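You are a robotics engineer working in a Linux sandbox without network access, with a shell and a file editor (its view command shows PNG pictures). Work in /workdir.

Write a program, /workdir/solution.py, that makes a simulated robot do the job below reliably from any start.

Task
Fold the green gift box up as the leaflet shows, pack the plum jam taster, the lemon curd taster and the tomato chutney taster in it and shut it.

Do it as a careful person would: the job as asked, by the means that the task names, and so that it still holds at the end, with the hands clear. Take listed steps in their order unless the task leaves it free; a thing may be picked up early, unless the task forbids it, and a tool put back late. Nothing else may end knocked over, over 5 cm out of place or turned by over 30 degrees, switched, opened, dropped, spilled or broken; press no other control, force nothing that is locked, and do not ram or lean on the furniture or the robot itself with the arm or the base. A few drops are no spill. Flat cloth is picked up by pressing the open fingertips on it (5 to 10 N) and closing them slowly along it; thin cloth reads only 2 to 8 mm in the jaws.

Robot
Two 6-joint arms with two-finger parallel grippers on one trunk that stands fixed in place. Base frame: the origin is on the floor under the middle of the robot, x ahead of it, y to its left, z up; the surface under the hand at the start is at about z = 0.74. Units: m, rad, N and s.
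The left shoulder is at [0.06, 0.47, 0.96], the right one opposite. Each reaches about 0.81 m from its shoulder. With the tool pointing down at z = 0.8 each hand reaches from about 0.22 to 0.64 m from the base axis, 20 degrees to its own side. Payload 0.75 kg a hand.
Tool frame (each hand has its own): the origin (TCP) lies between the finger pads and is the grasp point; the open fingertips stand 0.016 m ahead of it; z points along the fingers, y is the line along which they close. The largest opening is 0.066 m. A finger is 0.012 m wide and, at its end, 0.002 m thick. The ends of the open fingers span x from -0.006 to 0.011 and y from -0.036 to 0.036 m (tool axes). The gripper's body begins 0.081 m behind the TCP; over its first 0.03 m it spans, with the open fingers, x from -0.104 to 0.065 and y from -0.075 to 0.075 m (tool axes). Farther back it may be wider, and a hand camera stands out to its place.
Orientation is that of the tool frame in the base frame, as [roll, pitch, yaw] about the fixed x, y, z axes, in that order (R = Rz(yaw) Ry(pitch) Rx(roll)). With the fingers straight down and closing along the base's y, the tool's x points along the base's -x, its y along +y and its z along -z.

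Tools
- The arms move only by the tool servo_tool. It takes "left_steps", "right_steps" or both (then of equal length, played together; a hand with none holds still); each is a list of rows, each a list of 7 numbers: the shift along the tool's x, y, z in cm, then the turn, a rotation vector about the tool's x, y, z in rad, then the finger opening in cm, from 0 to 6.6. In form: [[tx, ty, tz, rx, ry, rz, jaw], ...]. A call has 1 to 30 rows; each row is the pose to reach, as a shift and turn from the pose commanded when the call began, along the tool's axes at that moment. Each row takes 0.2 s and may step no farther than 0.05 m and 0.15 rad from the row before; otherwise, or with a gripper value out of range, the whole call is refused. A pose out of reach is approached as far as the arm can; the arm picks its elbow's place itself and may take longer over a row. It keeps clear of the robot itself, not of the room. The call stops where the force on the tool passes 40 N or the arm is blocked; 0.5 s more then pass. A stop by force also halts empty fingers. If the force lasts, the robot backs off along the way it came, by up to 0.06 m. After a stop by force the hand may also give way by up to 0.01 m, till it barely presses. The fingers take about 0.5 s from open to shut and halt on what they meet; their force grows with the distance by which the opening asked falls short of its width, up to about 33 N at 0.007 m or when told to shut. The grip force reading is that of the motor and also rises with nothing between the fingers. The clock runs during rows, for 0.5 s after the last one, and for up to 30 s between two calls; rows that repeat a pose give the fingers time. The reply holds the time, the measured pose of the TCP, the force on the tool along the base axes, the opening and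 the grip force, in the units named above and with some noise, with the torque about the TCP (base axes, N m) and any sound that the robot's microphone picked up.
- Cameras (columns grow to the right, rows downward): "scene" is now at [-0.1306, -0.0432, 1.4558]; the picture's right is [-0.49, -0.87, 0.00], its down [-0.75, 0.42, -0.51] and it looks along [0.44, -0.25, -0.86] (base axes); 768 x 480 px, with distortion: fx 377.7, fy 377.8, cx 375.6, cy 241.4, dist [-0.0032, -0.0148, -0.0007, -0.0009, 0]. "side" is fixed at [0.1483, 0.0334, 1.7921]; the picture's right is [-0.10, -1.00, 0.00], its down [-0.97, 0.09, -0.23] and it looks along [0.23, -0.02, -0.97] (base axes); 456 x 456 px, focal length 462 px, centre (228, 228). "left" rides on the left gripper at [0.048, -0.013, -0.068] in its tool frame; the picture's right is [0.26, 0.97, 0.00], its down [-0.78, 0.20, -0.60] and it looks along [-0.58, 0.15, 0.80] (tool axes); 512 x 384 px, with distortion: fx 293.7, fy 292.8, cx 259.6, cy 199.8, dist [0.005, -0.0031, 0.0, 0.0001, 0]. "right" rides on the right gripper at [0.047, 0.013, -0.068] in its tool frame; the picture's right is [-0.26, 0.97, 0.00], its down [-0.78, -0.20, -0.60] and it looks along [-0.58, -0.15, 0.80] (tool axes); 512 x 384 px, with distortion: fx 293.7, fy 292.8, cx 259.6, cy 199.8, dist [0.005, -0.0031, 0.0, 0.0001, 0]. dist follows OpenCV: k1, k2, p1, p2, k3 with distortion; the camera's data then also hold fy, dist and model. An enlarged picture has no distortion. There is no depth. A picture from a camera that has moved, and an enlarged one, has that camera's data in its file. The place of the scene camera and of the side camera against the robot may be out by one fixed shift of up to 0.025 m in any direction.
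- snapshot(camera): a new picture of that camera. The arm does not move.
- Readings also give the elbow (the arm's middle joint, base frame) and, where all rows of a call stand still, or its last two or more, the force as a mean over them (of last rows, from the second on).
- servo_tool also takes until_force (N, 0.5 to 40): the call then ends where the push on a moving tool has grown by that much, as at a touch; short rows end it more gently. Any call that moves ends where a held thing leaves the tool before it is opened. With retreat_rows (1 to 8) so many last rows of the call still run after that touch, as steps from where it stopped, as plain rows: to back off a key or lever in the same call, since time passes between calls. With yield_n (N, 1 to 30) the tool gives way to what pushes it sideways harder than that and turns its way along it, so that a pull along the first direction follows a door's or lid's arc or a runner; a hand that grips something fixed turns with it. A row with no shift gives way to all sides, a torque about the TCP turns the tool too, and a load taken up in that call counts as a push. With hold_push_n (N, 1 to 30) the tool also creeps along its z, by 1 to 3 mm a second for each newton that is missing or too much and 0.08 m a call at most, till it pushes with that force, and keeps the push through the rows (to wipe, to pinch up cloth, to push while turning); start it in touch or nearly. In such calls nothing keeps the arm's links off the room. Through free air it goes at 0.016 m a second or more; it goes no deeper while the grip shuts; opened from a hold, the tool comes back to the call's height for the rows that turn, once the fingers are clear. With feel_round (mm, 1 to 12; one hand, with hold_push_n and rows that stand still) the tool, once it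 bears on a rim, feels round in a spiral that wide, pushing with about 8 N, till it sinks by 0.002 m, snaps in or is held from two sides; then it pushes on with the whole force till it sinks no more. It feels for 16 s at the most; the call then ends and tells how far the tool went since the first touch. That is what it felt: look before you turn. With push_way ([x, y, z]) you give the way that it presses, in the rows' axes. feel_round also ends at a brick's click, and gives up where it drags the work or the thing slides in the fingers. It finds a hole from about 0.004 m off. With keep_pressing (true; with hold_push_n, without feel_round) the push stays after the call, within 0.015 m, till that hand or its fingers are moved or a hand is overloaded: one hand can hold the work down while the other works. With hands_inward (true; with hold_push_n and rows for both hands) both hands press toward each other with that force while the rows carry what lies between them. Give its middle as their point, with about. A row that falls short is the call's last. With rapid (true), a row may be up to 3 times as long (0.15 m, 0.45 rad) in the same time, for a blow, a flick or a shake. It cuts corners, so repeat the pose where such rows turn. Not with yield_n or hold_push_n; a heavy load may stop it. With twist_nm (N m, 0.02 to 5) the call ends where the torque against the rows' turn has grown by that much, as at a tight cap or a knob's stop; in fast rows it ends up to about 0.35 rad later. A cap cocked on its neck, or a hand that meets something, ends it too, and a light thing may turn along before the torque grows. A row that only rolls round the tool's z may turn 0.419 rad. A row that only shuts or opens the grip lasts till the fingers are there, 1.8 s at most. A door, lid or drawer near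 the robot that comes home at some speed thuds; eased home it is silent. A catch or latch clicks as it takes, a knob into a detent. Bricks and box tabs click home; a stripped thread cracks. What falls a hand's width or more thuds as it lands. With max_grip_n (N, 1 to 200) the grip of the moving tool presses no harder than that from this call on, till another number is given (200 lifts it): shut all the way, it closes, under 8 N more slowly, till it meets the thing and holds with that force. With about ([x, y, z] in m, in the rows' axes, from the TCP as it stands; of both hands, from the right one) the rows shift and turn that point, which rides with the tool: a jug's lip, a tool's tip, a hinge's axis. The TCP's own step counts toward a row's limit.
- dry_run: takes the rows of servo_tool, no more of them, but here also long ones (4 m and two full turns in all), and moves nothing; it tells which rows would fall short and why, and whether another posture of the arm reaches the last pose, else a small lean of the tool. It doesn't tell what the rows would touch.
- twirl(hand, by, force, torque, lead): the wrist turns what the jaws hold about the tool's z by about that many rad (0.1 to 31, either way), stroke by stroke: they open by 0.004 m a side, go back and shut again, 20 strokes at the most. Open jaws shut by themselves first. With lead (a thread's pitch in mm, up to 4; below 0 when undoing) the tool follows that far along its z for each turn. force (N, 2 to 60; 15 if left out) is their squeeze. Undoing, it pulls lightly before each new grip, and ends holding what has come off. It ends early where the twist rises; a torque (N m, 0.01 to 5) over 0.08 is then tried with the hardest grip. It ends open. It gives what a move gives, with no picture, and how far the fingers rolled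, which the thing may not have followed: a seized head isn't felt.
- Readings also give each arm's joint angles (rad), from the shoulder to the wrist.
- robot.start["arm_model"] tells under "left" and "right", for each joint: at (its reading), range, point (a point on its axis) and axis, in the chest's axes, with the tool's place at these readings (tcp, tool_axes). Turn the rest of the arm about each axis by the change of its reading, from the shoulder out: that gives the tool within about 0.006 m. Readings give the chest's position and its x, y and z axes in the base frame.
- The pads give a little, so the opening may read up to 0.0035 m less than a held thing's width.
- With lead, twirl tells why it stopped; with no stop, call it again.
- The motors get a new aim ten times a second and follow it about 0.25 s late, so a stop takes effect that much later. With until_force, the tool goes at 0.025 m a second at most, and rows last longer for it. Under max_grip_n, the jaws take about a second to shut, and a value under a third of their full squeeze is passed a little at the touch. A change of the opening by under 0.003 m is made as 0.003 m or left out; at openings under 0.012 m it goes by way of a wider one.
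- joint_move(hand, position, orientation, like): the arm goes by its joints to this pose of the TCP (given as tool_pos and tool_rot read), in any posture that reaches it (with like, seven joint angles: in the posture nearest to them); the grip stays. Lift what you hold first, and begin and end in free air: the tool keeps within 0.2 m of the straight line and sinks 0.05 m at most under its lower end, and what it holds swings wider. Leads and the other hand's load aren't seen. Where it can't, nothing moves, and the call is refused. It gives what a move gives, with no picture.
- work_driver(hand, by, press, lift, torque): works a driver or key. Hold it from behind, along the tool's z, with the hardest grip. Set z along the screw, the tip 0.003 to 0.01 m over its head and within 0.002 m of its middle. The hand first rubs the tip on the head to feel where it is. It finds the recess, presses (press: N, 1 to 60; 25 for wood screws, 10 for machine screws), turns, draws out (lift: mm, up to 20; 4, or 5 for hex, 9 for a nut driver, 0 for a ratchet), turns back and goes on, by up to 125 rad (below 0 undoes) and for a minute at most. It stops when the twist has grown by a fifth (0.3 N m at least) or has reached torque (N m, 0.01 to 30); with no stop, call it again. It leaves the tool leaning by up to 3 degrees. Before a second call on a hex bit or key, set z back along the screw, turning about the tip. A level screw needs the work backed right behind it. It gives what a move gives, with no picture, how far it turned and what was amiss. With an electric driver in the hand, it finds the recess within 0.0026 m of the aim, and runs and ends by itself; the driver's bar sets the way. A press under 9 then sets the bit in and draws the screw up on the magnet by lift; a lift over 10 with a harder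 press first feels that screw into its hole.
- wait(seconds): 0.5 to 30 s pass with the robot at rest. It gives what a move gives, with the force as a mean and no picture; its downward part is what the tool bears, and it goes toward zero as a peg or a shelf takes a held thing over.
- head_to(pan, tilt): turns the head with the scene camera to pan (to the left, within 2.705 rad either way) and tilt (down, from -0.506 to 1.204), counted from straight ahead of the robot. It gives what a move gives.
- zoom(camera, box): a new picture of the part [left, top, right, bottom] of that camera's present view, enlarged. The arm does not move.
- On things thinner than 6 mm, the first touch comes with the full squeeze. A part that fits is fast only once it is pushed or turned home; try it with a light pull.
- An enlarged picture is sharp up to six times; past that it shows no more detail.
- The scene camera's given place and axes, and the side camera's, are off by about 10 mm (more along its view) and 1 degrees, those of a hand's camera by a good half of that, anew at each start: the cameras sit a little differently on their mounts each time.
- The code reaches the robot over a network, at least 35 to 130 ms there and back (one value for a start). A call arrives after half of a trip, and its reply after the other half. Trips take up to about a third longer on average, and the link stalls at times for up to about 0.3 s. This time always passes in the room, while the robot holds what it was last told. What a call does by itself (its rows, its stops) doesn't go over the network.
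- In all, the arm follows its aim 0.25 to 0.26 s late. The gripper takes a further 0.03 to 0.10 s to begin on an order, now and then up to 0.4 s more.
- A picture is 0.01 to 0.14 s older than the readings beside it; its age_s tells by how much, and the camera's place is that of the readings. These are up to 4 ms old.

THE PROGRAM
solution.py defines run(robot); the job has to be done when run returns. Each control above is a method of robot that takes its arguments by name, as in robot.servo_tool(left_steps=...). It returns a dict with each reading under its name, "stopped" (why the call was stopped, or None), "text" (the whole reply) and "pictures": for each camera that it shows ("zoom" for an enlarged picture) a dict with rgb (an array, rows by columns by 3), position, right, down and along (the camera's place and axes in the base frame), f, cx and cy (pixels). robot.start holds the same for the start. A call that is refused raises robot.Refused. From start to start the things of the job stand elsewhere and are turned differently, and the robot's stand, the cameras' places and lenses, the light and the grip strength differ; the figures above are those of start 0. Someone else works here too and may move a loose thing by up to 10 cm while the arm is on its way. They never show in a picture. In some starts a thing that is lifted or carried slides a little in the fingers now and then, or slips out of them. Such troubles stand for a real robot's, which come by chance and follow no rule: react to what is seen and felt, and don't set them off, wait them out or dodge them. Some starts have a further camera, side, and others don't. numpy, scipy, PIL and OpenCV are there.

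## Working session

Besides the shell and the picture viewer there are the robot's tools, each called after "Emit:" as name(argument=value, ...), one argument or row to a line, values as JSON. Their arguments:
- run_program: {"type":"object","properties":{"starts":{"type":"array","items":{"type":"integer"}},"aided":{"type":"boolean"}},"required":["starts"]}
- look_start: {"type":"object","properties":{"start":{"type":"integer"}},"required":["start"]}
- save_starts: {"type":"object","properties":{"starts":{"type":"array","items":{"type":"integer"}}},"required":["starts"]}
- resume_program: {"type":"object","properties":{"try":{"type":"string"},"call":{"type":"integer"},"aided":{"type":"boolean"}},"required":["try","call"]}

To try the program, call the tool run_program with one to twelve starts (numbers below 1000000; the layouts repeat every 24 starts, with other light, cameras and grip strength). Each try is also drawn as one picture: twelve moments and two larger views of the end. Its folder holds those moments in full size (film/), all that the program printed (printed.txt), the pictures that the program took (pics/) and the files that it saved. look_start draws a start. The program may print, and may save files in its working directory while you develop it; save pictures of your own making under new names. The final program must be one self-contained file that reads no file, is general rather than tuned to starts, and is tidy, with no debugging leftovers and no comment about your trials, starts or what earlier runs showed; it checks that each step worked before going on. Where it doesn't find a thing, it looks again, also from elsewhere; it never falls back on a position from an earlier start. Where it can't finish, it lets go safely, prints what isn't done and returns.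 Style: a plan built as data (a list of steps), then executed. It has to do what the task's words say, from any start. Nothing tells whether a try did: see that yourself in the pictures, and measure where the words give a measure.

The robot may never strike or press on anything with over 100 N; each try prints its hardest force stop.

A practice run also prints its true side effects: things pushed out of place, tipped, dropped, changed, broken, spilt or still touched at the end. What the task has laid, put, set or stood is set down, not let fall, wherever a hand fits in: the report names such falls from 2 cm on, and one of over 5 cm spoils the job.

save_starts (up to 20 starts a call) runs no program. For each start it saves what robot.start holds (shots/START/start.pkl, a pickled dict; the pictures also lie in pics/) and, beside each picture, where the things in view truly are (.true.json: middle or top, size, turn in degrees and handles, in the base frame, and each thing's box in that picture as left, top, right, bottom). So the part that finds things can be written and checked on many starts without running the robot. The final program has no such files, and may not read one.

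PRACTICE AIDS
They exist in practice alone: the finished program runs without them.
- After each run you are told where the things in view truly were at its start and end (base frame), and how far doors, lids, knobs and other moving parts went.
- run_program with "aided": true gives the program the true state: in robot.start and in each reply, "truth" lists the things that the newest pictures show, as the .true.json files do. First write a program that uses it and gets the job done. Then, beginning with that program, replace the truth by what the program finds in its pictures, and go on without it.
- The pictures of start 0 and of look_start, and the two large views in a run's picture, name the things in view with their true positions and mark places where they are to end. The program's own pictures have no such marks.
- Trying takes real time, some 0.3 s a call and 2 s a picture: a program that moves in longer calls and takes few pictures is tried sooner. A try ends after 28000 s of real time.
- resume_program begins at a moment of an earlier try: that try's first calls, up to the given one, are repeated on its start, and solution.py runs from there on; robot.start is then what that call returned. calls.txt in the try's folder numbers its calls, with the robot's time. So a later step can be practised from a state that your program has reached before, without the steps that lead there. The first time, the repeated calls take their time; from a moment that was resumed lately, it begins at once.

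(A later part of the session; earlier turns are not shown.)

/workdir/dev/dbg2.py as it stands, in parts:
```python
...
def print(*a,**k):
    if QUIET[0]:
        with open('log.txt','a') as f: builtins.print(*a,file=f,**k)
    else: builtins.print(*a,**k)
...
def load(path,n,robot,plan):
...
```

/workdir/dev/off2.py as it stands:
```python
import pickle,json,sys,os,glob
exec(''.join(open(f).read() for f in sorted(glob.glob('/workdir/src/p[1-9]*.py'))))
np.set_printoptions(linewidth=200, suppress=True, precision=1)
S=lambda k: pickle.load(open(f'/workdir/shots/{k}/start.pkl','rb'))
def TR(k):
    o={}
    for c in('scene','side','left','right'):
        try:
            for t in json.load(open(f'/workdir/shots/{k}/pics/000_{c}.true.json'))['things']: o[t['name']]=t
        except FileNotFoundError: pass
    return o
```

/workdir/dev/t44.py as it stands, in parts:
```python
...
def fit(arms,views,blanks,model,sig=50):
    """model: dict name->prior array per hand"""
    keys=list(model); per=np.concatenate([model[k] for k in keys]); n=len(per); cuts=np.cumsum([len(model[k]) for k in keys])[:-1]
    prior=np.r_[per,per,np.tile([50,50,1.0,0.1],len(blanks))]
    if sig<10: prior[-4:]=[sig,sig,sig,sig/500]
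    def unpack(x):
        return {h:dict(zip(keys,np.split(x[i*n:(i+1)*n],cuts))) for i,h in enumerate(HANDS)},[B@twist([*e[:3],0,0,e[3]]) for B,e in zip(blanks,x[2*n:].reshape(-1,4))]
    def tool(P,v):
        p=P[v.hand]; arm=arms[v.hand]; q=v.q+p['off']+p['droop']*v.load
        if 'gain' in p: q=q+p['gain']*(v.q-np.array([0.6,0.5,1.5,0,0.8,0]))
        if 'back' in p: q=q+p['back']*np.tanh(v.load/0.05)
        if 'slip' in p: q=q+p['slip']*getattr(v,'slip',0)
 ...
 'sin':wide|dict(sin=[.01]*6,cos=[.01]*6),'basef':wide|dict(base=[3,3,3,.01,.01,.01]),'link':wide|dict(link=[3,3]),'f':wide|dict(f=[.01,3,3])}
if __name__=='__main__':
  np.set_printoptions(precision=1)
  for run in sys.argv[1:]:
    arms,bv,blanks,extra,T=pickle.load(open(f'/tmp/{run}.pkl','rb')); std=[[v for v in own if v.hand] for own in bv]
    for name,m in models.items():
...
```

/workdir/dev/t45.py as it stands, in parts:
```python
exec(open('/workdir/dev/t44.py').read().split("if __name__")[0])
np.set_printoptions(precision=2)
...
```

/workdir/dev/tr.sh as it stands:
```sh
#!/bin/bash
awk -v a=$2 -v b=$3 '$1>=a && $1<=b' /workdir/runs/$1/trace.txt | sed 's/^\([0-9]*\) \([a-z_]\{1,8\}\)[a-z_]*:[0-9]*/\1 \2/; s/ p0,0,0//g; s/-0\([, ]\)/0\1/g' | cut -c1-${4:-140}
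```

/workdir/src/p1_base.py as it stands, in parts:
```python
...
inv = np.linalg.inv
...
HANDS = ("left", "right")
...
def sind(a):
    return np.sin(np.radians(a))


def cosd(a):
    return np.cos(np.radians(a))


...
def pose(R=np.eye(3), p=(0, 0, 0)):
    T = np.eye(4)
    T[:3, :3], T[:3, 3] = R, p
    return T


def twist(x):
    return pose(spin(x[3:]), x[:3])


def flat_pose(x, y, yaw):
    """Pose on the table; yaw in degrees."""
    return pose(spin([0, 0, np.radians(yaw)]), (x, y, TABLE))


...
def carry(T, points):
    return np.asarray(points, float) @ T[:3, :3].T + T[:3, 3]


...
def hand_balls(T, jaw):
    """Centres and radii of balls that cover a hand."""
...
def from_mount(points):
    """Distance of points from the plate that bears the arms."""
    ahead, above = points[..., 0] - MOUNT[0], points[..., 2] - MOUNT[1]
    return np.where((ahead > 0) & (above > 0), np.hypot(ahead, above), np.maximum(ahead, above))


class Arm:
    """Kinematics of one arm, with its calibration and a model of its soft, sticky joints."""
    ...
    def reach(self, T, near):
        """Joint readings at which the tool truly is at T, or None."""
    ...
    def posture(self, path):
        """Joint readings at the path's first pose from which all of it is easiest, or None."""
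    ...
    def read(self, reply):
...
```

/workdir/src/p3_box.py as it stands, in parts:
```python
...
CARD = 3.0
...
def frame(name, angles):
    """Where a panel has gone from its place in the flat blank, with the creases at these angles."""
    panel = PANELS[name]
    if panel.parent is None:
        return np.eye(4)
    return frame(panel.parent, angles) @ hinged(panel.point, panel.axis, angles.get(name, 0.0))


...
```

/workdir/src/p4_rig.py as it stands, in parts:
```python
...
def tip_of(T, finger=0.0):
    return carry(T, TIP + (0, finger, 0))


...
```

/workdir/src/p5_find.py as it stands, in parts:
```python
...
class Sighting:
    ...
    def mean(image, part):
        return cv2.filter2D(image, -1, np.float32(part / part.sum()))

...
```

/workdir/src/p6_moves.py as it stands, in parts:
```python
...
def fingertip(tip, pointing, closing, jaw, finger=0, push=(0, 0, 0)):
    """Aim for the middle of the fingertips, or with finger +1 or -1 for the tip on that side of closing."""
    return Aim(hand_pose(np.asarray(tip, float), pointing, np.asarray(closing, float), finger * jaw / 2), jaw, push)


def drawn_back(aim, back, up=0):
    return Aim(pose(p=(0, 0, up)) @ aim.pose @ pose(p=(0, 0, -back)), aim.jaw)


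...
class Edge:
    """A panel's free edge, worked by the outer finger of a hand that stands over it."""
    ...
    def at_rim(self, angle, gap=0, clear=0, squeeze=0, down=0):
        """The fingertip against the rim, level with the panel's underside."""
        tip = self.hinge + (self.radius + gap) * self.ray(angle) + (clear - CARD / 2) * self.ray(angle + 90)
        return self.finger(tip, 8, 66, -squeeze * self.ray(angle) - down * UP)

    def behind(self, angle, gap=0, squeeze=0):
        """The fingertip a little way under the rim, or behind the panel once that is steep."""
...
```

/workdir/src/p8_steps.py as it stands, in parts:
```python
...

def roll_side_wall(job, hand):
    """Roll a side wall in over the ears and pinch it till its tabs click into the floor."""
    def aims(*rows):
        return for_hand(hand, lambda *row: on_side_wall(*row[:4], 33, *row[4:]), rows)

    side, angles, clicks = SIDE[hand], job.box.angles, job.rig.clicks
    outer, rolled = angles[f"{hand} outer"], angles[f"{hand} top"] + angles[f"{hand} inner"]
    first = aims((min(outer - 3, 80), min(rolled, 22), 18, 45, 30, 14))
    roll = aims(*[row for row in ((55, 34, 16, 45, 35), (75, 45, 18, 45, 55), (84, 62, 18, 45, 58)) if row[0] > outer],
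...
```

```bash
cd /workdir && cat > dev/t46.py <<'EOF'
src=open('/workdir/dev/t44.py').read().split("if __name__")[0]
src=src.replace("prior=np.r_[per,per,np.tile([50,50,1.0,0.1],len(blanks))]","prior=np.r_[per,per,tilt,tilt,np.tile([50,50,1.0,0.1],len(blanks))]").replace("sig=50)","sig=50,tilt=1e-6)")
src=src.replace("[B@twist([*e[:3],0,0,e[3]]) for B,e in zip(blanks,x[2*n:].reshape(-1,4))]","[pose(p=(340,100,740))@twist([0,0,0,x[2*n],x[2*n+1],0])@pose(p=(-340,-100,-740))@B@twist([*e[:3],0,0,e[3]]) for B,e in zip(blanks,x[2*n+2:].reshape(-1,4))]")
exec(src)
L=dict(link=[2,2]); G=dict(gain=[0.005]*6); Bs=dict(base=[1,1,1,.005,.005,.005])
M={'base':(base,1e-6),'link':(base|L,1e-6),'link+tilt':(base|L,.01),'link+gain':(base|L|G,1e-6),'link+gain+tilt':(base|L|G,.01),'link+base':(base|L|Bs,.01),'all':(base|L|G|Bs,.01)}
np.set_printoptions(precision=1)
for run in sys.argv[1:]:
    arms,bv,blanks,extra,T=pickle.load(open(f'/tmp/{run}.pkl','rb')); std=[[v for v in own if v.hand] for own in bv]
    for name,(m,tilt) in M.items():
        out=''
        for train,test in((std[1],extra),(std[1]+extra,extra)):
            P,places,res,tool,cam=fit(arms,[std[0],train],blanks,m,tilt=tilt)
            e=np.array([tip_of(inv(v.M)@inv(cam(P,v))@tool(P,v))-tip_of(inv(places[-1])@tool(P,v)) for v in test])
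            out+=f" | L {np.sqrt((e[:22]**2).mean(0))} R {np.sqrt((e[22:]**2).mean(0))} zmax {np.abs(e[:,2]).max():.1f} tilt {1000*places[-1][2,:2]} {[P[h]['link'] for h in HANDS] if 'link' in m else ''}"
        print(run[4:],name,out,flush=True)
EOF
(python3 dev/t46.py 094_start1 > /tmp/a.txt 2>&1 & python3 dev/t46.py 094_start15 > /tmp/b.txt 2>&1; wait); cat /tmp/a.txt /tmp/b.txt | sed 's/array//g; s/  */ /g; s/[()]//g' | cut -c1-260
```

```text
start1 base | L [1.4 1.1 0.9] R [1. 0.7 0.8] zmax 2.1 tilt [ 0. -0.] | L [1. 1.2 0.8] R [0.6 0.5 0.7] zmax 1.7 tilt [-0. -0.] 
start1 link | L [1.2 1. 0.9] R [1. 0.7 0.8] zmax 2.1 tilt [ 0. -0.] [[-0.6, -0.1], [-0. , 0.2]] | L [0.6 0.9 0.7] R [0.6 0.5 0.6] zmax 1.9 tilt [ 0. -0.] [[-2.7, -2.2], [ 0.4, -0.5]]
start1 link+tilt | L [1.1 1. 0.9] R [1. 0.7 0.9] zmax 2.1 tilt [ 0.6 -1.2] [[-1.1, 0. ], [0.1, 0.2]] | L [0.6 0.8 0.7] R [0.6 0.5 0.7] zmax 1.8 tilt [ 0.3 -0.9] [[-2.8, -2. ], [ 0.6, -0.5]]
start1 link+gain | L [1.1 1.2 1.2] R [1.1 0.7 0.9] zmax 2.2 tilt [ 0. -0.] [[-0.4, 0.6], [0.5, 0. ]] | L [0.5 0.7 0.7] R [0.4 0.4 0.6] zmax 1.6 tilt [-0. -0.] [[-2.8, -2.5], [1.2, 0.1]]
start1 link+gain+tilt | L [1.1 1.1 1.2] R [1.1 0.7 1. ] zmax 2.5 tilt [ 1.6 -0.5] [[-0.7, 0.7], [0.4, 0.3]] | L [0.5 0.7 0.7] R [0.4 0.4 0.7] zmax 1.6 tilt [ 0.1 -1. ] [[-3. , -2.4], [1.3, 0.1]]
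start1 link+base | L [1.1 0.9 1. ] R [0.9 0.7 0.8] zmax 2.1 tilt [ 1.2 -1.3] [[-1.2, -0. ], [-0.2, -0.1]] | L [0.5 0.7 0.7] R [0.5 0.4 0.6] zmax 1.9 tilt [1. 0.1] [[-2.9, -2.5], [-0.9, -1.1]]
start1 all | L [1.1 1.1 1.2] R [1.1 0.8 0.9] zmax 2.5 tilt [2.9 0. ] [[-0.8, 0.7], [0.1, 0.1]] | L [0.5 0.7 0.7] R [0.4 0.4 0.6] zmax 1.7 tilt [1.7 0.5] [[-2.8, -2.6], [ 0. , -0.9]]
start15 base | L [1.4 1.4 1.5] R [1.2 0.8 1.2] zmax 3.6 tilt [-0. 0.] | L [1.3 1.3 1.2] R [1.4 0.7 1. ] zmax 2.2 tilt [-0. 0.] 
start15 link | L [1. 1.2 1.3] R [1.2 0.8 1.2] zmax 3.4 tilt [-0. 0.] [[-1.3, -0.3], [ 1.2, -0.2]] | L [0.9 1. 0.9] R [1.4 0.7 1. ] zmax 2.1 tilt [-0. 0.] [[-2.5, -2.2], [0.4, 0.9]]
start15 link+tilt | L [1.2 1.4 1.3] R [1.1 0.7 0.8] zmax 2.8 tilt [-11.8 2. ] [[ 0.8, -1.2], [ 0.2, -0.1]] | L [0.7 1. 0.7] R [1. 0.6 0.6] zmax 1.3 tilt [-11.1 2.1] [[-2.1, -2.8], [-0.6, 1.2]]
start15 link+gain | L [1.1 1.3 1.4] R [1.2 0.7 1.2] zmax 2.9 tilt [-0. 0.] [[-0.9, 0.1], [ 1.3, -0.5]] | L [0.8 1. 0.9] R [1.2 0.7 1. ] zmax 2.2 tilt [-0. 0.] [[-4.3, -3.1], [ 1.5, -0.3]]
start15 link+gain+tilt | L [1.2 1.4 1.3] R [1. 0.7 0.8] zmax 2.9 tilt [-11.1 1.9] [[ 1.1, -0.3], [ 0.4, -0.5]] | L [0.6 0.9 0.7] R [0.8 0.6 0.6] zmax 1.2 tilt [-11.2 2.6] [[-2.1, -2.9], [0.3, 0.6]]
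start15 link+base | L [1.1 1.3 1.2] R [1. 0.7 0.7] zmax 2.6 tilt [-9.6 2.5] [[ 0.5, -1.4], [-0.4, -0.4]] | L [0.6 0.9 0.7] R [0.9 0.7 0.6] zmax 1.2 tilt [-6.8 2.3] [[-2.3, -2.8], [-1.7, 0.4]]
start15 all | L [1.1 1.4 1.2] R [1. 0.7 0.8] zmax 2.7 tilt [-9. 2.4] [[ 0.7, -0.5], [-0. , -0.7]] | L [0.6 0.9 0.7] R [0.8 0.6 0.6] zmax 1.3 tilt [-5.7 3.2] [[-2.4, -2.8], [-0.6, -0.3]]
```

```bash
cd /workdir && for s in 22 4 1; do echo == $s; grep -n "front wall" runs/093_start$s/log.txt | head -8; done; n=$(grep "raise the front wall" runs/093_start22/log.txt | head -1 | cut -d' ' -f1 | tr -d '#'); dev/tr.sh 093_start22 $n $((n+70)) 130 | grep -v "swing\|take\|survey\|haul" | head -40
```

```text
== 22
27:#204 t306 raise the front wall
== 4
14:#193 t272 raise the front wall
17:Could not raise the front wall: the front crease stands at 2 degrees.
19:#263 t381 raise the front wall (try 2)
22:Could not raise the front wall: the front crease stands at 4 degrees.
24:#314 t468 raise the front wall (try 3)
== 1
24:#224 t309 raise the front wall
31:Could not raise the front wall: the front crease stands at 0 degrees.
33:#288 t413 raise the front wall (try 2)
38:Could not raise the front wall: the front crease stands at 0 degrees.
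40:#336 t497 raise the front wall (try 3)
47:Could not raise the front wall: the front crease stands at 0 degrees.
215 bring box-7,3,1,1
226 hook L[-45,262,308] m-48.6,-290.3,-185.3 F0,0,2 w44 R|F26 m-31,13,0 box-3,3,1,1
227 seat L[-93,-30,10] m-1.1,0.4,-1.0 F1,0,0 w66 R|F25 m-31,13,0 box-3,3,1,1
228 seat L[-93,-30,10] m-0.3,-2.7,-0.4 F-1,0,-3 w66 R|F26 m-31,13,0 box-3,3,1,1
229 seat L[-93,-30,10] m-1.0,0.4,-0.9 F2,-2,-2 w66 R|F27 m-31,13,0 box-3,3,1,1
230 seat L[-93,-30,10] m-0.6,0.8,-0.2 F0,0,-1 w66 R|F26 m-31,13,0 box-3,3,1,1
231 seat L[-88,-30,5] m2.5,1.1,0.7 p7,0,-1 F-13,2,6 w66 R|F26 m-31,13,0 box-2,3,1,1
232 hook L[-85,-30,26] m5.1,3.3,-2.7 p7,0,-2 F-8,-2,-4 w66 R|F25 m-31,13,0 box2,2,1,0 fw=15
233 hook L[-85,-30,26] m5.1,3.6,-1.9 p7,0,-2 F-7,-2,-5 w66 R|F26 m-30,13,0 box2,2,1,-1
234 hook L[-94,-30,12] m0.2,-0.4,-0.8 F0,-1,1 w66 R|F26 m-30,13,0 box2,2,1,-1 fw=3
235 seat L[-93,-30,10] m-0.8,1.7,-1.1 F-2,2,1 w66 R|F25 m-30,13,0 box2,2,1,-1
236 seat L[-93,-30,10] m-0.5,1.3,-1.0 F-1,2,1 w66 R|F26 m-30,13,0 box2,2,1,-1
237 seat L[-93,-30,10] m0.7,0.3,0.4 F0,-1,-1 w66 R|F26 m-30,13,0 box2,2,1,-1
238 seat L[-88,-30,5] m2.6,0.8,0.6 p4,0,-1 F-6,2,5 w66 R|F26 m-30,13,0 box2,2,1,-1
239 hook L[-82,-30,23] m0.4,2.7,-3.2 p3,0,-1 F-1,-1,-4 w66 R|F26 m-30,13,0 box2,2,1,-1 fw=10
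240 hook L[-41,-30,64] m-8.4,-0.5,-4.0 p1,0,-2 F-6,2,2 w66 R|F26 m-30,13,0 box2,2,1,-1 fw=60
241 raise_fr L[-25,-30,66] m-6.3,-1.6,-2.3 F-6,1,1 w58 R|F26 m-30,13,0 box2,2,1,-1 fw=81
242 raise_fr L[-25,-30,66] m-2.1,-2.3,-0.9 p2,0,1 F-5,1,-2 w58 R|F26 m-30,13,0 box2,2,1,-1 fw=86
243 raise_fr L[-25,-30,66] m0.4,-1.9,-0.4 p2,1,2 F-6,1,0 w58 R|F26 m-30,13,0 box2,2,1,-1 fw=88
244 raise_fr L[-10,-30,61] m0.5,-0.8,2.3 p1,2,3 F-7,0,2 w52 R|F26 m-24,10,0 box2,2,1,-1 rfe=-3 fw=108
245 raise_fr L[-10,-30,61] m0.9,-0.7,1.9 p2,1,1 F-7,0,4 w51 R|F24 m-23,9,0 box2,2,1,-1
246 raise_fr L[-10,-30,61] m1.2,-0.8,2.0 p2,1,-1 F-6,1,5 w51 R|F25 m-23,9,0 box2,2,1,-1
247 raise_fr L[-10,-30,61] m1.3,-0.9,1.9 p2,1,-3 F-6,-1,5 w51 R|F26 m-23,9,0 box2,2,1,-1
248 raise_fr L[3,-30,49] m1.5,-1.1,3.7 p2,1,-5 F-5,1,10 w45 R|F25 m-7,2,0 box2,2,1,-1 fw=128
249 raise_fr L[3,-30,49] m3.1,-0.9,2.4 p3,0,-9 F-4,-1,9 w45 R|F25 m-6,1,0 box2,2,1,-1 fw=130
250 raise_fr L[3,-30,49] m3.0,-0.8,2.1 p2,0,-10 F-1,-3,11 w44 R|F25 m-6,1,0 box2,2,1,-1
251 raise_fr L[3,-30,49] m3.0,-0.8,2.2 p1,1,-10 F-1,-2,9 w44 R|F25 m-6,1,0 box2,2,1,-1
252 raise_fr L[7,-30,44] m1.8,-0.3,5.3 p1,1,-10 F0,-1,14 w44 R|F26 m-4,0,0 box2,2,1,-1 fw=134
253 raise_fr L[7,-30,44] m2.5,-0.4,3.6 p2,0,-10 F-1,1,12 w44 R|F25 m-3,0,0 box2,2,1,-1 rfe=-4 lfe=-2 fw=136
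254 raise_fr L[7,-30,44] m3.0,-0.5,3.5 p2,-1,-10 F-1,1,13 w44 R|F27 m-3,-1,0 box2,2,1,-1 lfe=-4
255 raise_fr L[7,-30,44] m3.2,-0.2,3.0 p1,-1,-10 F-1,2,13 w44 R|F25 m-3,-1,0 box2,2,1,-1
256 raise_fr L[10,-30,39] m1.4,-0.9,4.5 p1,-1,-10 F-2,4,16 w39 R|F26 m-1,-2,0 box2,2,1,-1 rfe=-15 lfe=-15 fw=142
257 raise_fr L[10,-30,39] m2.1,-0.5,4.3 p2,-1,-10 F-4,3,16 w40 R|F25 m-1,-2,0 box2,2,1,-1 rfe=-17 lfe=-17
258 raise_fr L[10,-30,39] m2.5,-0.7,3.4 p2,-1,-10 F-4,3,16 w40 R|F25 m-1,-2,0 box2,2,1,-1 rfe=-19 lfe=-19
259 raise_fr L[10,-30,39] m2.0,-1.2,3.1 p2,-1,-10 F-4,3,14 w40 R|F26 m-1,-2,0 box2,2,1,-1
260 raise_fr L[10,-30,39] m1.9,-1.1,2.6 p2,-1,-10 F-4,3,14 w40 R|F26 m0,-2,0 box2,2,1,-1 rfe=-21 lfe=-21 fw=144
261 raise_fr L[-47,-30,154] m-1.6,-1.7,-0.5 F-1,0,-2 w64 R|F25 m-28,12,1 box2,3,1,-1 rfe=-8 lfe=-8 fw=86
262 perform R|F26 m-28,12,1 box2,3,1,-1
264 fold_ear L[-59,259,303] m8.6,-95.0,-158.8 F0,-1,0 w64 R|F26 m-29,12,0 box-3,3,1,0
265 fold_ear L[-49,160,27] m-0.4,-1.3,1.3 F1,0,1 w64 R|F26 m-29,12,0 box-3,3,1,0
```

```bash
cd /workdir && for s in 4 1 15 8 19; do echo == $s; awk '/hook/' runs/093_start$s/trace.txt | grep "L\[-1[12]" | head -9 | sed 's/^\([0-9]*\) \([a-z_]\{1,8\}\)[a-z_]*:[0-9]*/\1/; s/ p0,0,0//g; s/-0\([, ]\)/0\1/g' | cut -c1-120; done
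```

```text
== 4
== 1
== 15
== 8
== 19
```

```bash
cd /workdir && f(){ awk -v a=$2 '$1>=a' runs/093_start$1/trace.txt | grep "hook\|seat" | head -15 | sed -n '5,15p' | grep -v "L\[-9[0-9],-30,\(9\|10\)\]" | sed 's/^\([0-9]*\) \([a-z_]\{1,8\}\)[a-z_]*:[0-9]*/\1/; s/ p0,0,0//g; s/-0\([, ]\)/0\1/g; s/ w66//' | cut -c1-120; }; for p in "4 193" "4 263" "4 314" "1 224" "1 288" "15 264"; do echo == $p; f $p; done
```

```text
== 4 193
229 L[-88,-30,5] m-2.0,-1.1,2.9 p7,0,-1 F-15,3,13 R|F27 m-21,7,1 box-1,-1,1,-0
230 L[-85,-30,26] m4.8,2.6,-1.4 p7,0,-2 F-8,-2,-4 R|F27 m-21,7,1 box4,-1,1,-1 fw=14
231 L[-85,-30,26] m5.4,2.9,-0.6 p7,0,-2 F-8,0,-4 R|F27 m-21,7,1 box5,-1,1,-1
232 L[-94,-30,12] m0.2,0.3,1.5 F1,0,2 R|F27 m-21,7,1 box5,-1,1,-1 fw=1
237 L[-88,-30,5] m-4.1,-2.3,2.4 p4,0,-1 F-16,6,19 R|F26 m-21,7,1 box5,-1,1,-1
238 L[-82,-30,23] m2.9,3.3,-1.0 p3,0,-1 F0,0,-2 R|F27 m-21,8,1 box5,-1,1,-1
== 4 263
283 L[-88,-30,4] m-2.8,-0.3,3.0 p9,0,-1 F-24,2,25 R|F24 m-28,11,0 box-1,-1,1,-0
284 L[-85,-30,26] m10.3,5.2,-1.6 p9,0,-3 F-6,-1,-4 w65 R|F26 m-28,11,0 box10,-2,1,-3 fw=17
285 L[-85,-30,26] m11.1,5.5,-0.4 p9,0,-3 F-7,0,-4 w65 R|F25 m-29,11,0 box10,-2,1,-3
286 L[-94,-30,12] m1.5,0.0,-1.1 F0,-1,2 w64 R|F25 m-29,11,0 box10,-2,1,-3 fw=6
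290 L[-88,-30,4] m-3.2,-1.7,3.0 p4,0,-1 F-14,3,15 R|F25 m-29,11,0 box10,-2,1,-3
291 L[-82,-30,23] m5.0,3.6,-1.3 p3,0,-1 F0,-2,-4 w64 R|F25 m-29,11,0 box10,-2,1,-3 fw=10
292 L[-41,-30,64] m0.2,0.9,-1.4 p1,0,-2 F-2,2,0 w64 R|F25 m-29,11,0 box10,-2,1,-3 fw=6
== 4 314
350 L[-85,-30,26] m5.5,3.4,-1.9 p6,0,-2 F-4,-2,-6 R|F28 m-28,11,0 box3,-2,1,-2 fw=20
351 L[-85,-30,26] m5.7,3.4,-1.0 p6,0,-2 F-5,-2,-4 R|F29 m-29,11,1 box3,-2,1,-2
352 L[-94,-30,12] m-1.3,0.1,-0.8 F0,1,1 R|F29 m-29,11,1 box3,-2,1,-2 fw=8
357 L[-88,-30,3] m-3.6,-1.1,3.9 p4,0,-1 F-16,5,20 R|F28 m-29,11,1 box3,-2,1,-2
358 L[-82,-30,23] m0.9,4.6,-1.9 p3,0,-1 F0,-1,-4 R|F29 m-29,11,1 box4,-2,1,-2 fw=12
359 L[-41,-30,64] m-6.0,0.3,-3.0 p1,0,-2 F-6,4,2 R|F29 m-29,11,1 box4,-2,1,-2 fw=63
576 L|F28 m2,-2,2 R[141,-701,304] m-164.9,378.1,-97.2 F0,-3,-1 w55 box-1,-2,1,-0
== 1 224
258 L[-88,-30,5] m1.0,-1.4,0.7 p7,0,-1 F-12,1,13 R|F27 m-29,13,0 box-10,6,1,0
259 L[-85,-30,26] m17.2,4.7,1.7 p7,0,-2 F0,0,-3 R|F27 m-29,13,0 box-6,6,1,0
260 L[-85,-30,26] m18.2,3.5,2.8 p7,0,-2 F0,0,-2 R|F27 m-29,13,0 box-6,6,1,0
261 L[-94,-30,12] m0.8,-0.1,-0.7 F1,-1,1 R|F27 m-29,13,0 box-6,6,1,0
263 L[-88,-30,5] m1.6,-0.4,0.7 p4,0,-1 F-6,4,7 R|F28 m-29,13,0 box-6,6,1,0
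264 L[-82,-30,23] m1.5,3.7,-0.9 p3,0,-1 F-1,0,-2 R|F27 m-29,13,0 box-5,5,1,0
265 L[-41,-30,64] m-0.6,1.4,-0.9 p1,0,-2 F-3,2,0 R|F28 m-29,13,0 box-5,5,1,0
303 L[-44,265,303] m-49.0,-292.8,-179.4 F1,0,0 w64 R|F28 m-22,8,0 box-10,5,1,1
== 1 288
308 L[-88,-30,4] m3.7,-0.7,1.5 p9,0,-1 F-15,2,6 R|F27 m-22,8,0 box-8,5,1,0
309 L[-85,-30,26] m23.9,7.6,2.3 p9,0,-3 F0,0,-2 w64 R|F27 m-22,8,0 box1,5,1,-1
310 L[-85,-30,26] m25.0,6.3,3.7 p9,0,-3 F0,0,-2 w64 R|F27 m-22,8,-1 box1,5,1,-1
311 L[-94,-30,12] m-0.7,-0.1,-0.1 F1,0,1 w64 R|F27 m-22,8,-1 box1,5,1,-1
315 L[-88,-30,4] m10.5,3.4,2.2 p4,0,-1 F-1,2,3 w64 R|F27 m-22,8,-1 box1,5,1,-1
316 L[-82,-30,23] m4.8,3.6,-0.2 p3,0,-1 F0,-1,-3 w64 R|F26 m-22,8,-1 box1,5,1,-1
317 L[-41,-30,64] m1.5,2.3,-0.7 p1,0,-2 F-2,1,1 w64 R|F27 m-22,8,-1 box1,5,1,-1
== 15 264
296 L[-88,-30,5] m3.6,0.5,0.8 p7,0,-1 F-13,4,8 R|F25 m-23,7,-2 box9,0,1,-1
297 L[-85,-30,26] m17.0,4.5,2.0 p7,0,-2 F0,0,-1 R|F28 m-23,7,-2 box11,0,1,-2
298 L[-85,-30,26] m19.5,4.3,3.4 p7,0,-2 F0,0,-2 R|F27 m-23,7,-2 box11,0,1,-2
299 L[-94,-30,12] m-0.6,0.8,-0.6 F0,-2,0 R|F28 m-23,7,-2 box11,0,1,-2
302 L[-88,-30,5] m1.5,-1.1,1.0 p4,0,-1 F-9,3,11 R|F28 m-23,7,-2 box11,0,1,-2
303 L[-82,-30,23] m2.9,2.3,-0.5 p3,0,-1 F0,0,-2 R|F27 m-23,7,-2 box12,0,1,-2
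304 L[-41,-30,64] m0.8,-0.1,-1.5 p1,0,-2 F-2,3,1 R|F26 m-23,7,-2 box12,0,1,-2
344 L[-66,258,302] m-26.8,-286.3,-179.6 F1,0,2 w61 R|F20 m1,-6,-2 box7,0,1,-1
```

```bash
cd /workdir && g(){ n=$(grep "$2" runs/093_start$1/log.txt | grep '^#' | head -1 | cut -d' ' -f1 | tr -d '#'); [ -z "$n" ] && return; echo "== $1 $2 ($(grep -c "^#.*$2" runs/093_start$1/log.txt) tries)"; awk -v a=$n '$1>=a' runs/093_start$1/trace.txt | grep "hook\|seat" | awk '/seat/{s=$0} /hook/{if(s)print s; if(s||k)print; k=(s!="")&&!k0; k0=k; s=""}' | head -5 | sed 's/^\([0-9]*\) \([a-z_]\{1,8\}\)[a-z_]*:[0-9]*/\1/; s/ p0,0,0//g; s/-0\([, ]\)/0\1/g; s/ w6.//; s/[LR]|F[0-9]* m[-0-9,]* //; s/ p[-0-9,]*//' | sed -n '1,2p;4,5p' | cut -c1-100; }; for s in 1 4 8 15 19 22; do g $s "lift the left back ear"; done; for s in 4 8 19 22; do g $s "rim of the right"; done; g 22 "rim of the left"
```

```text
== 1 lift the left back ear (1 tries)
184 L[85,109,5] m-0.3,-0.3,0.7 F-3,11,6 box-11,5,1,1
185 L[85,107,21] m1.7,-1.5,0.7 F2,8,-1 box-10,5,1,1 lbe=19
191 L[85,109,5] m-1.5,-3.6,0.3 F-3,7,3 box-10,5,1,-0
192 L[85,104,19] m-0.6,-1.0,0.3 F2,2,-2 box-9,4,1,0 lbe=19
== 4 lift the left back ear (1 tries)
151 L[85,109,5] m-0.3,4.1,2.7 F-11,15,18 box-1,-1,1,-0
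152 L[85,107,21] m0.3,-0.4,-2.0 F1,8,-2 box-1,-2,1,0 lbe=13
159 L[85,109,5] m0.9,6.1,2.6 F-3,13,13 box0,-2,1,-0
160 L[85,104,19] m-0.9,2.4,-0.3 F3,5,-3 box0,-2,1,0 lbe=8
== 8 lift the left back ear (1 tries)
141 L[85,109,5] m2.0,-0.1,0.9 F-3,10,7 box4,1,1,-0
142 L[85,107,21] m2.6,-0.2,-1.0 F2,9,-1 box4,1,1,0 lbe=17
147 L[85,109,5] m1.2,1.4,0.5 F-3,8,8 box5,0,1,-1
148 L[85,104,19] m1.5,1.1,-0.9 F3,3,-2 box5,0,1,-1 lbe=16
== 15 lift the left back ear (1 tries)
159 L[85,109,5] m0.7,-0.8,0.1 F-1,11,3 box6,1,1,-0
160 L[85,107,21] m2.9,-3.3,1.5 F2,8,-1 box7,0,1,-1 lbe=20
167 L[85,109,5] m-1.6,0.7,-0.4 F-5,9,12 box7,0,1,-1
168 L[85,104,19] m-2.2,-1.4,-1.2 F1,3,-3 box7,0,1,-1 lbe=18
== 19 lift the left back ear (1 tries)
159 L[85,109,5] m-0.8,4.0,1.2 F-5,12,12 box0,-1,1,0
160 L[85,107,21] m0.0,-2.9,0.8 F0,8,-2 box1,-2,1,-1 lbe=18
167 L[85,109,5] m0.5,-4.4,1.4 F-3,6,4 box1,-2,1,-1
168 L[85,104,19] m0.5,-1.2,-0.5 F4,3,-2 box1,-3,1,-1 lbe=16
== 22 lift the left back ear (1 tries)
130 L[85,109,5] m1.6,-0.9,1.2 F-3,12,4 box-4,2,1,0
131 L[85,107,21] m2.6,-0.5,-0.7 F2,8,-1 box-3,2,1,0 lbe=16
136 L[85,109,5] m0.2,-2.1,1.2 F-4,9,8 box-3,2,1,0
137 L[85,104,19] m-2.4,1.6,-1.5 F4,3,-3 box-3,2,1,0 lbe=14
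== 4 rim of the right (1 tries)
582 R[5,-194,5] m0.9,0.2,-0.4 F-1,-17,9 box-1,-2,1,-0
583 R[5,-191,25] m1.6,0.1,-1.9 F1,-9,0 box-1,-1,1,0 riw=8 rwt=8
590 R[5,-194,5] m2.6,1.0,0.4 F-1,-11,4 box0,0,1,-0
591 R[5,-189,22] m2.3,-3.8,-4.6 F0,-5,-3 box0,0,1,0 rwt=3 row=3
== 8 rim of the right (1 tries)
528 R[5,-194,5] m-0.1,1.4,1.0 F0,-12,5 box4,1,1,-1
529 R[5,-191,25] m0.3,0.2,-1.9 F0,-7,-1 box4,1,1,-1 riw=7 rwt=7
536 R[5,-194,5] m-0.5,1.3,1.0 F0,-11,5 box4,1,1,-1
537 R[5,-189,22] m-1.0,-3.5,-4.5 F0,-5,-2 box4,1,1,-1 rwt=2 row=3
== 19 rim of the right (1 tries)
533 R[5,-194,5] m0.4,0.6,-0.2 F0,-10,5 box-1,0,1,0
534 R[5,-191,25] m0.6,-0.6,-4.0 F0,-5,-1 box-1,0,1,0 riw=6 rwt=6
541 R[5,-194,5] m0.6,1.0,-0.3 F0,-8,4 box-1,0,1,0
542 R[5,-189,22] m0.6,-3.9,-6.5 F0,-7,-2 box-1,0,1,0 row=2
== 22 rim of the right (1 tries)
457 R[5,-194,5] m0.1,0.7,-0.1 F1,-10,4 box-4,2,1,0
458 R[5,-191,25] m0.5,1.0,-0.6 F1,-5,-1 box-4,2,1,0 riw=8 rwt=8
463 R[5,-194,5] m-0.3,1.4,0.0 F-1,-9,3 box-4,2,1,0
464 R[5,-189,22] m-0.6,-3.5,-5.0 F-1,-8,-3 box-4,2,1,0 rwt=2 row=3
== 22 rim of the left (1 tries)
660 L[5,194,5] m-2.0,5.7,0.5 F-7,18,23 box-2,2,1,1
661 L[5,191,25] m-2.8,-0.5,-1.3 F1,9,-2 box-2,1,1,1 liw=5 lwt=6 low=3
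668 L[5,194,5] m-0.4,3.5,0.4 F-2,11,14 box-2,1,1,1
669 L[5,189,22] m-1.8,2.9,-1.9 F1,5,-2 box-2,1,1,1 liw=3 lwt=3 low=3
```

```bash
cd /workdir && cat > dev/t47.py <<'EOF'
exec(open('/workdir/dev/off2.py').read())
s=S(0); arm=Arm('left',s)
def fork2(wall, angle, depth, slant, lean, jaw=66, push=(0, 0, 0),r=102):
    end = 1 if wall=='back' else -1
    F = frame(wall, {wall: angle})
    pointing = np.array([-end*cosd(lean) * sind(slant), -cosd(lean) * cosd(slant), sind(lean)])
    tip = carry(F, (end*r, 90 - depth, 0 if jaw else CARD / 2))
    tip[2] = max(tip[2], 2.6)
    return fingertip(tip, F[:3, :3] @ pointing, -end*F[:3, 2], jaw, end, push)
for X,Y in((375,225),(390,225),(400,225),(390,190)):
  B=flat_pose(X,Y,0)
  for sl in(0,-15,15):
    f=lambda *a: fork2('front',*a)
    beside=f(0,-66,sl,-33,60)
    aims=[drawn_back(beside,0,60),beside,f(0,-7,sl,-33,60),f(10,-7,sl+4,-35,40),f(24,-7,sl+8,-31,30),f(45,-7,sl+10,-20,30),f(62,-7,sl+10,-10,30)]
    P=[B@a.pose for a in aims]; q=arm.posture(P)
    room=min((from_mount(c)-r).min() for c,r in(hand_balls(T,a.jaw) for T,a in zip(P,aims))); low=min((c[:,2]-r).min() for c,r in(hand_balls(T,a.jaw) for T,a in zip(P,aims)))-740
    print(X,Y,sl,'mount %.0f low %.0f'%(room,low),None if q is None else (q,arm.reach(P[2],q) , P[1][:3,0]))
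  e=Edge((-85,90),V,51.5,-1); e2=Edge((-85,90),V,51.5,1)
  for E in(e,e2):
    P=[B@a.pose for a in(E.at_rim(0,5,120),E.at_rim(0),E.behind(46))]; print('  hook',arm.posture(P),min((from_mount(c)-r).min() for c,r in(hand_balls(T,66) for T in P)),P[1][:3,0])
EOF
python3 dev/t47.py | sed 's/array//g'
```

```text
375 225 0 mount -20 low -3 (([-0.3,  0.3,  2.6,  1.1,  1.1,  1.9]), ([-0.1,  0.5,  2.6,  1.5,  1. ,  1.6]), ([1., 0., 0.]))
375 225 -15 mount 3 low -20 (([-0.3,  0.3,  2.4,  0.9,  1.2,  1.9]), ([-0. ,  0.6,  2.4,  1.2,  1. ,  1.7]), ([ 1. , -0.3,  0. ]))
375 225 15 mount -33 low -3 (([-0.4,  0.2,  2.7, -1.8, -1. , -1.3]), ([-0.1,  0.6,  2.7, -1.3, -1. , -1.7]), ([1. , 0.3, 0. ]))
  hook [ 0.4 -0.2  2.4 -3.  -0.8  0.3] 6.2259660473422755 [1. 0. 0.]
  hook [ 0.4 -0.1  2.4  0.2  0.9  0.3] 38.64383122565721 [-1.  0.  0.]
390 225 0 mount -5 low -3 (([-0.3,  0.3,  2.5,  1.1,  1.1,  1.9]), ([-0.1,  0.5,  2.5,  1.5,  1. ,  1.6]), ([1., 0., 0.]))
390 225 -15 mount 18 low -20 (([-0.3,  0.4,  2.4,  0.9,  1.2,  1.9]), ([-0. ,  0.6,  2.4,  1.2,  1.1,  1.8]), ([ 1. , -0.3,  0. ]))
390 225 15 mount -23 low -3 (([-0.4,  0.2,  2.7, -1.8, -1. , -1.3]), ([-0.1,  0.6,  2.7, -1.3, -1. , -1.7]), ([1. , 0.3, 0. ]))
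  hook [ 0.4 -0.1  2.3 -3.  -0.9  0.3] 18.35618487911546 [1. 0. 0.]
  hook [ 0.4 -0.1  2.3  0.2  0.9  0.3] 53.579048219561244 [-1.  0.  0.]
400 225 0 mount 5 low -3 (([-0.3,  0.3,  2.5, -2.1, -1.1, -1.2]), ([-0.1,  0.6,  2.5, -1.7, -1. , -1.5]), ([1., 0., 0.]))
400 225 -15 mount 28 low -20 (([-0.3,  0.4,  2.4,  0.9,  1.2,  2. ]), ([-0. ,  0.6,  2.3,  1.1,  1.1,  1.8]), ([ 1. , -0.3,  0. ]))
400 225 15 mount -13 low -3 (([-0.3,  0.2,  2.6, -1.8, -1. , -1.3]), ([-0.1,  0.5,  2.6, -1.3, -1. , -1.6]), ([1. , 0.3, 0. ]))
  hook [ 0.4 -0.1  2.3 -3.  -0.9  0.3] 27.20420103509177 [1. 0. 0.]
  hook [ 0.4 -0.1  2.3  0.2  0.9  0.3] 63.547891742526545 [-1.  0.  0.]
390 190 0 mount -5 low -3 (([-0.2,  0.3,  2.6,  1.2,  1.1,  1.9]), ([0.1, 0.5, 2.5, 1.6, 1. , 1.6]), ([1., 0., 0.]))
390 190 -15 mount 18 low -20 (([-0.1,  0.3,  2.4,  1. ,  1.2,  2. ]), ([0.1, 0.6, 2.4, 1.3, 1. , 1.8]), ([ 1. , -0.3,  0. ]))
390 190 15 mount -23 low -3 (([-0.2,  0.2,  2.7, -1.6, -1. , -1.3]), ([ 0.1,  0.6,  2.7, -1.1, -1. , -1.7]), ([1. , 0.3, 0. ]))
  hook [ 0.5 -0.1  2.3 -3.  -0.8  0.4] 18.35618487911546 [1. 0. 0.]
  hook [ 0.5 -0.   2.3  0.2  0.9  0.4] 53.579048219561244 [-1.  0.  0.]
```

```bash
cd /workdir && cat > dev/t47b.py <<'EOF'
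exec(open('/workdir/dev/t47.py').read().split("for X,Y")[0])
for X,Y,yaw in((375,225,0),(380,220,-3)):
  B=flat_pose(X,Y,yaw)
  for r,sl in((102,(-15,-12,-6,8,15)),(98,(-15,-12,-6,8,15)),(98,(-20,-16,-8,8,15))):
    f=lambda *a: fork2('front',*a,r=r)
    beside=f(0,-66,sl[0],-33,60)
    aims=[drawn_back(beside,0,60),beside,f(0,-7,sl[0],-33,60),f(10,-7,sl[1],-35,20),f(24,-7,sl[2],-31,0),f(45,-7,sl[3],-15,0),f(62,-7,sl[4],0,0),f(80,-7,sl[4],4,0)]
    P=[B@a.pose for a in aims]; q=arm.posture(P); H=[hand_balls(T,a.jaw) for T,a in zip(P,aims)]
    print(X,r,sl,'mount',np.round([(from_mount(c)-r).min() for c,r in H]),'low',np.round([(c[:,2]-r)[[2,3,6,7,8,9,10,11]].min()-740 for c,r in H]),q)
EOF
python3 dev/t47b.py | sed 's/array//g; s/\. / /g; s/  */ /g'
```

```text
375 102 (-15, -12, -6, 8, 15) mount [36 3 3 14 26 37 36 46.] low [62 2 2 -1 -4 0 -4 -3.] [-0.3 0.3 2.4 -2.3 -1.2 -1.2]
375 98 (-15, -12, -6, 8, 15) mount [38 7 7 18 29 39 38 46.] low [62 2 2 -1 -6 -3 -7 -7.] [-0.3 0.3 2.4 -2.3 -1.2 -1.2]
375 98 (-20, -16, -8, 8, 15) mount [43 16 16 25 32 39 38 46.] low [62 2 2 -3 -7 -3 -7 -7.] [-0.2 0.4 2.4 -2.3 -1.2 -1.2]
380 102 (-15, -12, -6, 8, 15) mount [47 22 19 30 41 51 51 60.] low [62 2 2 -1 -4 0 -4 -3.] [-0.2 0.4 2.4 -2.3 -1.2 -1.2]
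380 98 (-15, -12, -6, 8, 15) mount [50 26 23 34 45 53 53 61.] low [62 2 2 -1 -6 -3 -7 -7.] [-0.2 0.4 2.4 -2.3 -1.3 -1.2]
380 98 (-20, -16, -8, 8, 15) mount [56 35 32 41 48 53 53 61.] low [62 2 2 -3 -7 -3 -7 -7.] [-0.2 0.4 2.3 -2.3 -1.3 -1.2]
```

```bash
cd /workdir && dev/tr.sh 093_start4 654 722 150 | sed 's/ L|F[0-9]* m[-0-9,]*//; s/roll_sid //' | awk 'NR>0' | cut -c1-125
```

```text
655 R[-7,-611,309] m1.4,406.7,-161.6 F2,0,1 w29 box-2,-2,1,-1
656 R[5,-190,79] m-1.1,1.0,-0.5 F-2,-1,1 w29 box-2,-2,1,-1
657 R[5,-190,79] m-0.6,-0.1,-1.0 F1,3,-2 w29 box-2,-2,1,-1
658 R[5,-190,79] m0.7,1.2,1.1 F1,0,-2 w29 box-2,-2,1,-1
659 R[5,-190,79] m-0.4,-0.1,0.7 F1,3,-3 w29 box-2,-2,1,-1
660 R[5,-149,93] m3.2,-0.9,0.4 F-1,-3,1 w36 box-2,-2,1,-1 row=64
661 R[5,-149,93] m0.7,1.0,-1.0 p-1,-2,1 F-1,-2,2 w36 box-2,-2,1,-1
662 R[5,-110,89] m3.1,-0.7,-0.5 F-1,-4,1 w55 box-2,-2,1,-1 row=88
663 R[5,-110,89] m1.6,0.8,-0.6 p-2,-3,2 F-1,-2,1 w55 box-2,-2,1,-1
664 R[5,-84,76] m4.3,-1.4,-1.2 F-2,-5,2 w58 box-2,-2,1,-1 riw=32 rwt=24 row=90
665 R[5,-84,76] m4.5,-1.8,-1.1 p-3,-4,3 F-1,-4,3 w58 box-2,-2,1,-1
666 R[5,-84,76] m4.2,-1.8,-1.1 p-3,-4,3 F1,-2,2 w58 box-2,-2,1,-1
667 R[5,-84,76] m4.5,-1.5,-0.9 p-3,-4,3 F0,-4,2 w58 box-2,-2,1,-1
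668 R[5,-74,66] m6.2,-1.8,2.9 F-3,-8,6 w52 box-2,-2,1,-1 rwt=44
669 R[5,-74,66] m6.8,-1.5,2.9 p-1,0,-1 F1,-7,6 w53 box-2,-2,1,-1
670 R[5,-74,66] m6.5,-1.5,2.8 p-2,-1,-1 F2,-6,6 w53 box-2,-2,1,-1
671 R[5,-74,66] m5.9,-1.5,2.5 p-4,-2,-2 F1,-4,5 w52 box-2,-2,1,-1
672 R[5,-71,54] m4.2,-1.2,2.8 F-4,-9,5 w53 box-3,-2,1,-1 rwt=65
673 R[5,-71,54] m4.5,-1.0,2.2 p0,1,-1 F-2,-8,6 w53 box-3,-2,1,-1
674 R[5,-71,54] m4.6,-0.9,2.3 p-1,1,-2 F-1,-7,6 w53 box-3,-2,1,-1
675 R[5,-71,54] m3.6,-1.3,1.3 p-1,0,-3 F1,-5,4 w53 box-3,-2,1,-1 rwt=68
676 R[5,-72,40] m5.4,-0.9,2.1 F-2,-8,5 w46 box-3,-2,1,-1 rwt=92
677 R[5,-72,40] m5.3,-0.6,1.9 p-1,-1,0 F0,-8,5 w46 box-3,-2,1,-1
678 R[5,-72,40] m3.4,-1.5,0.5 p-2,-1,0 F1,-4,2 w45 box-3,-2,1,-1 riw=30 rwt=96
679 R[5,-72,40] m1.6,-1.0,-0.9 p-2,-1,0 F1,-4,3 w45 box-3,-2,1,-1
680 R[5,-74,28] m4.4,1.0,2.2 F-2,-7,6 w42 box-3,-2,1,-1 riw=40 rwt=99
681 R[5,-74,28] m4.4,0.8,2.0 p-1,-1,0 F-1,-3,5 w42 box-3,-2,1,-1
682 R[5,-74,28] m1.4,0.4,-0.5 p-2,-3,1 F1,1,0 w41 box-3,-2,2,-1 riw=43
683 R[5,-74,28] m1.6,0.4,-0.3 p-2,-3,1 F0,1,0 w42 box-3,-2,1,-1
684 R[5,-74,28] m0.4,-0.0,-1.0 p-2,-3,1 F2,-1,1 w41 box-3,-2,1,-1
685 R[5,-74,28] m0.2,-0.1,-1.0 p-2,-3,1 F1,0,2 w41 box-3,-2,1,-1
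686 R[5,-78,23] m0.8,1.1,2.1 F-4,-9,6 w34 box-3,-1,1,-1 riw=52
687 R[5,-78,23] m0.8,0.9,2.2 p0,0,-1 F-1,-2,5 w34 box-3,-1,1,-1
688 R[5,-78,23] m0.9,0.7,0.4 p0,0,-2 F-1,-4,4 w33 box-3,-1,1,-1
689 R[5,-81,13] m0.6,1.6,5.5 F-1,-1,1 w28 box-3,-1,1,-1 riw=61
690 R[5,-81,13] m0.5,1.3,5.4 F0,0,1 w28 box-3,-1,1,-1
691 R[5,-81,13] m1.0,1.2,4.4 F-1,1,10 w28 box-3,-1,1,-1
692 R[5,-81,13] m1.0,1.5,4.5 F-1,-2,10 w28 box-3,-1,1,-1
693 R[5,-84,13] m0.7,1.1,4.7 F0,1,2 w22 box-3,-1,1,-1 riw=80 rwt=85
694 R[5,-87,13] m0.3,0.1,5.8 F-1,1,3 w13 box-3,-1,1,-1 riw=106 rwt=69
695 R[5,-90,13] m0.9,0.9,5.8 F1,3,1 w8 box-2,0,2,-1 riw=110
696 R[5,-90,13] m1.0,0.6,5.5 F1,4,0 w8 box-2,-1,2,-1
697 R[5,-90,13] m1.0,1.0,5.6 F0,4,0 w28 box-2,-1,1,-1
698 R[5,-90,36] m1.4,-1.4,0.6 F1,5,-2 w28 box-2,-1,1,-1
699 R[5,-90,36] m1.3,0.4,-0.2 F-2,-5,1 w28 box-2,-1,1,-1
700 R[5,-90,36] m0.7,0.9,-0.3 F2,5,-1 w28 box-2,-1,1,-1
701 R[5,-90,36] m0.5,0.6,0.2 F1,4,-2 w28 box-2,-1,1,-1
702 R[5,-90,36] m-0.3,0.5,0.7 F2,5,-2 w28 box-3,-2,1,-1 riw=94 row=89
703 R[5,-90,24] m-0.3,2.1,3.4 F0,2,2 w28 box-3,-2,1,-1 riw=90 rwt=76
704 R[5,-90,24] m-0.3,-0.7,-0.8 F0,2,2 w28 box-3,-2,1,-1 rwt=79
705 R[5,-90,24] m-0.3,-0.6,-0.8 F-1,-2,1 w28 box-3,-2,1,-1
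706 R[5,-90,24] m0.1,1.1,1.4 F-2,-4,2 w28 box-3,-2,1,-1
707 R[5,-90,24] m1.4,-0.1,1.1 F-1,-2,2 w28 box-2,-2,1,-1 riw=109 rwt=70
708 R[5,-90,46] m2.3,-0.0,2.6 F1,5,-2 w28 box-2,-2,1,-1
709 R[5,-90,46] m0.3,-3.2,-4.3 F-1,-4,1 w28 box-2,-2,1,-1
710 R[5,-90,46] m0.6,-1.7,-3.8 F1,0,-2 w28 box-2,-2,1,-1
711 R[5,-90,46] m0.0,-1.8,-3.3 F2,5,-2 w28 box-2,-2,1,-1
712 R[5,-90,46] m-2.2,-0.3,-0.5 F2,4,-2 w28 box-3,-3,1,-1 riw=88
713 R[5,-90,80] m-2.1,0.2,-1.2 F1,0,-2 w4 box-3,-3,1,-1 riw=61 rwt=55 row=52 rfe=88
714 R[5,-90,80] m-1.6,0.6,1.1 F1,5,-2 w4 box-3,-3,1,-1
715 R[5,-90,80] m0.3,-1.1,-1.8 F-1,-2,1 w4 box-3,-3,1,-1
716 R[5,-90,80] m0.0,-0.4,-0.1 F1,2,-2 w4 box-3,-3,1,-1
717 R[5,-90,72] m-1.6,-2.9,-1.0 p0,0,-20 F2,2,23 w5 box-3,-3,1,-1 riw=64
718 R[5,-90,72] m-1.9,-3.1,-1.1 p0,0,-20 F3,2,23 w5 box-3,-3,1,-1
719 R[-28,-90,135] m1.5,-1.2,-1.9 F0,2,-1 w4 box-3,-3,1,-1 rfe=90
720 perform R[-28,-90,135] m-28.6,-120.1,74.4 F1,3,0 w4 box-3,-3,1,-1
721 perform box-3,-3,1,-1
```

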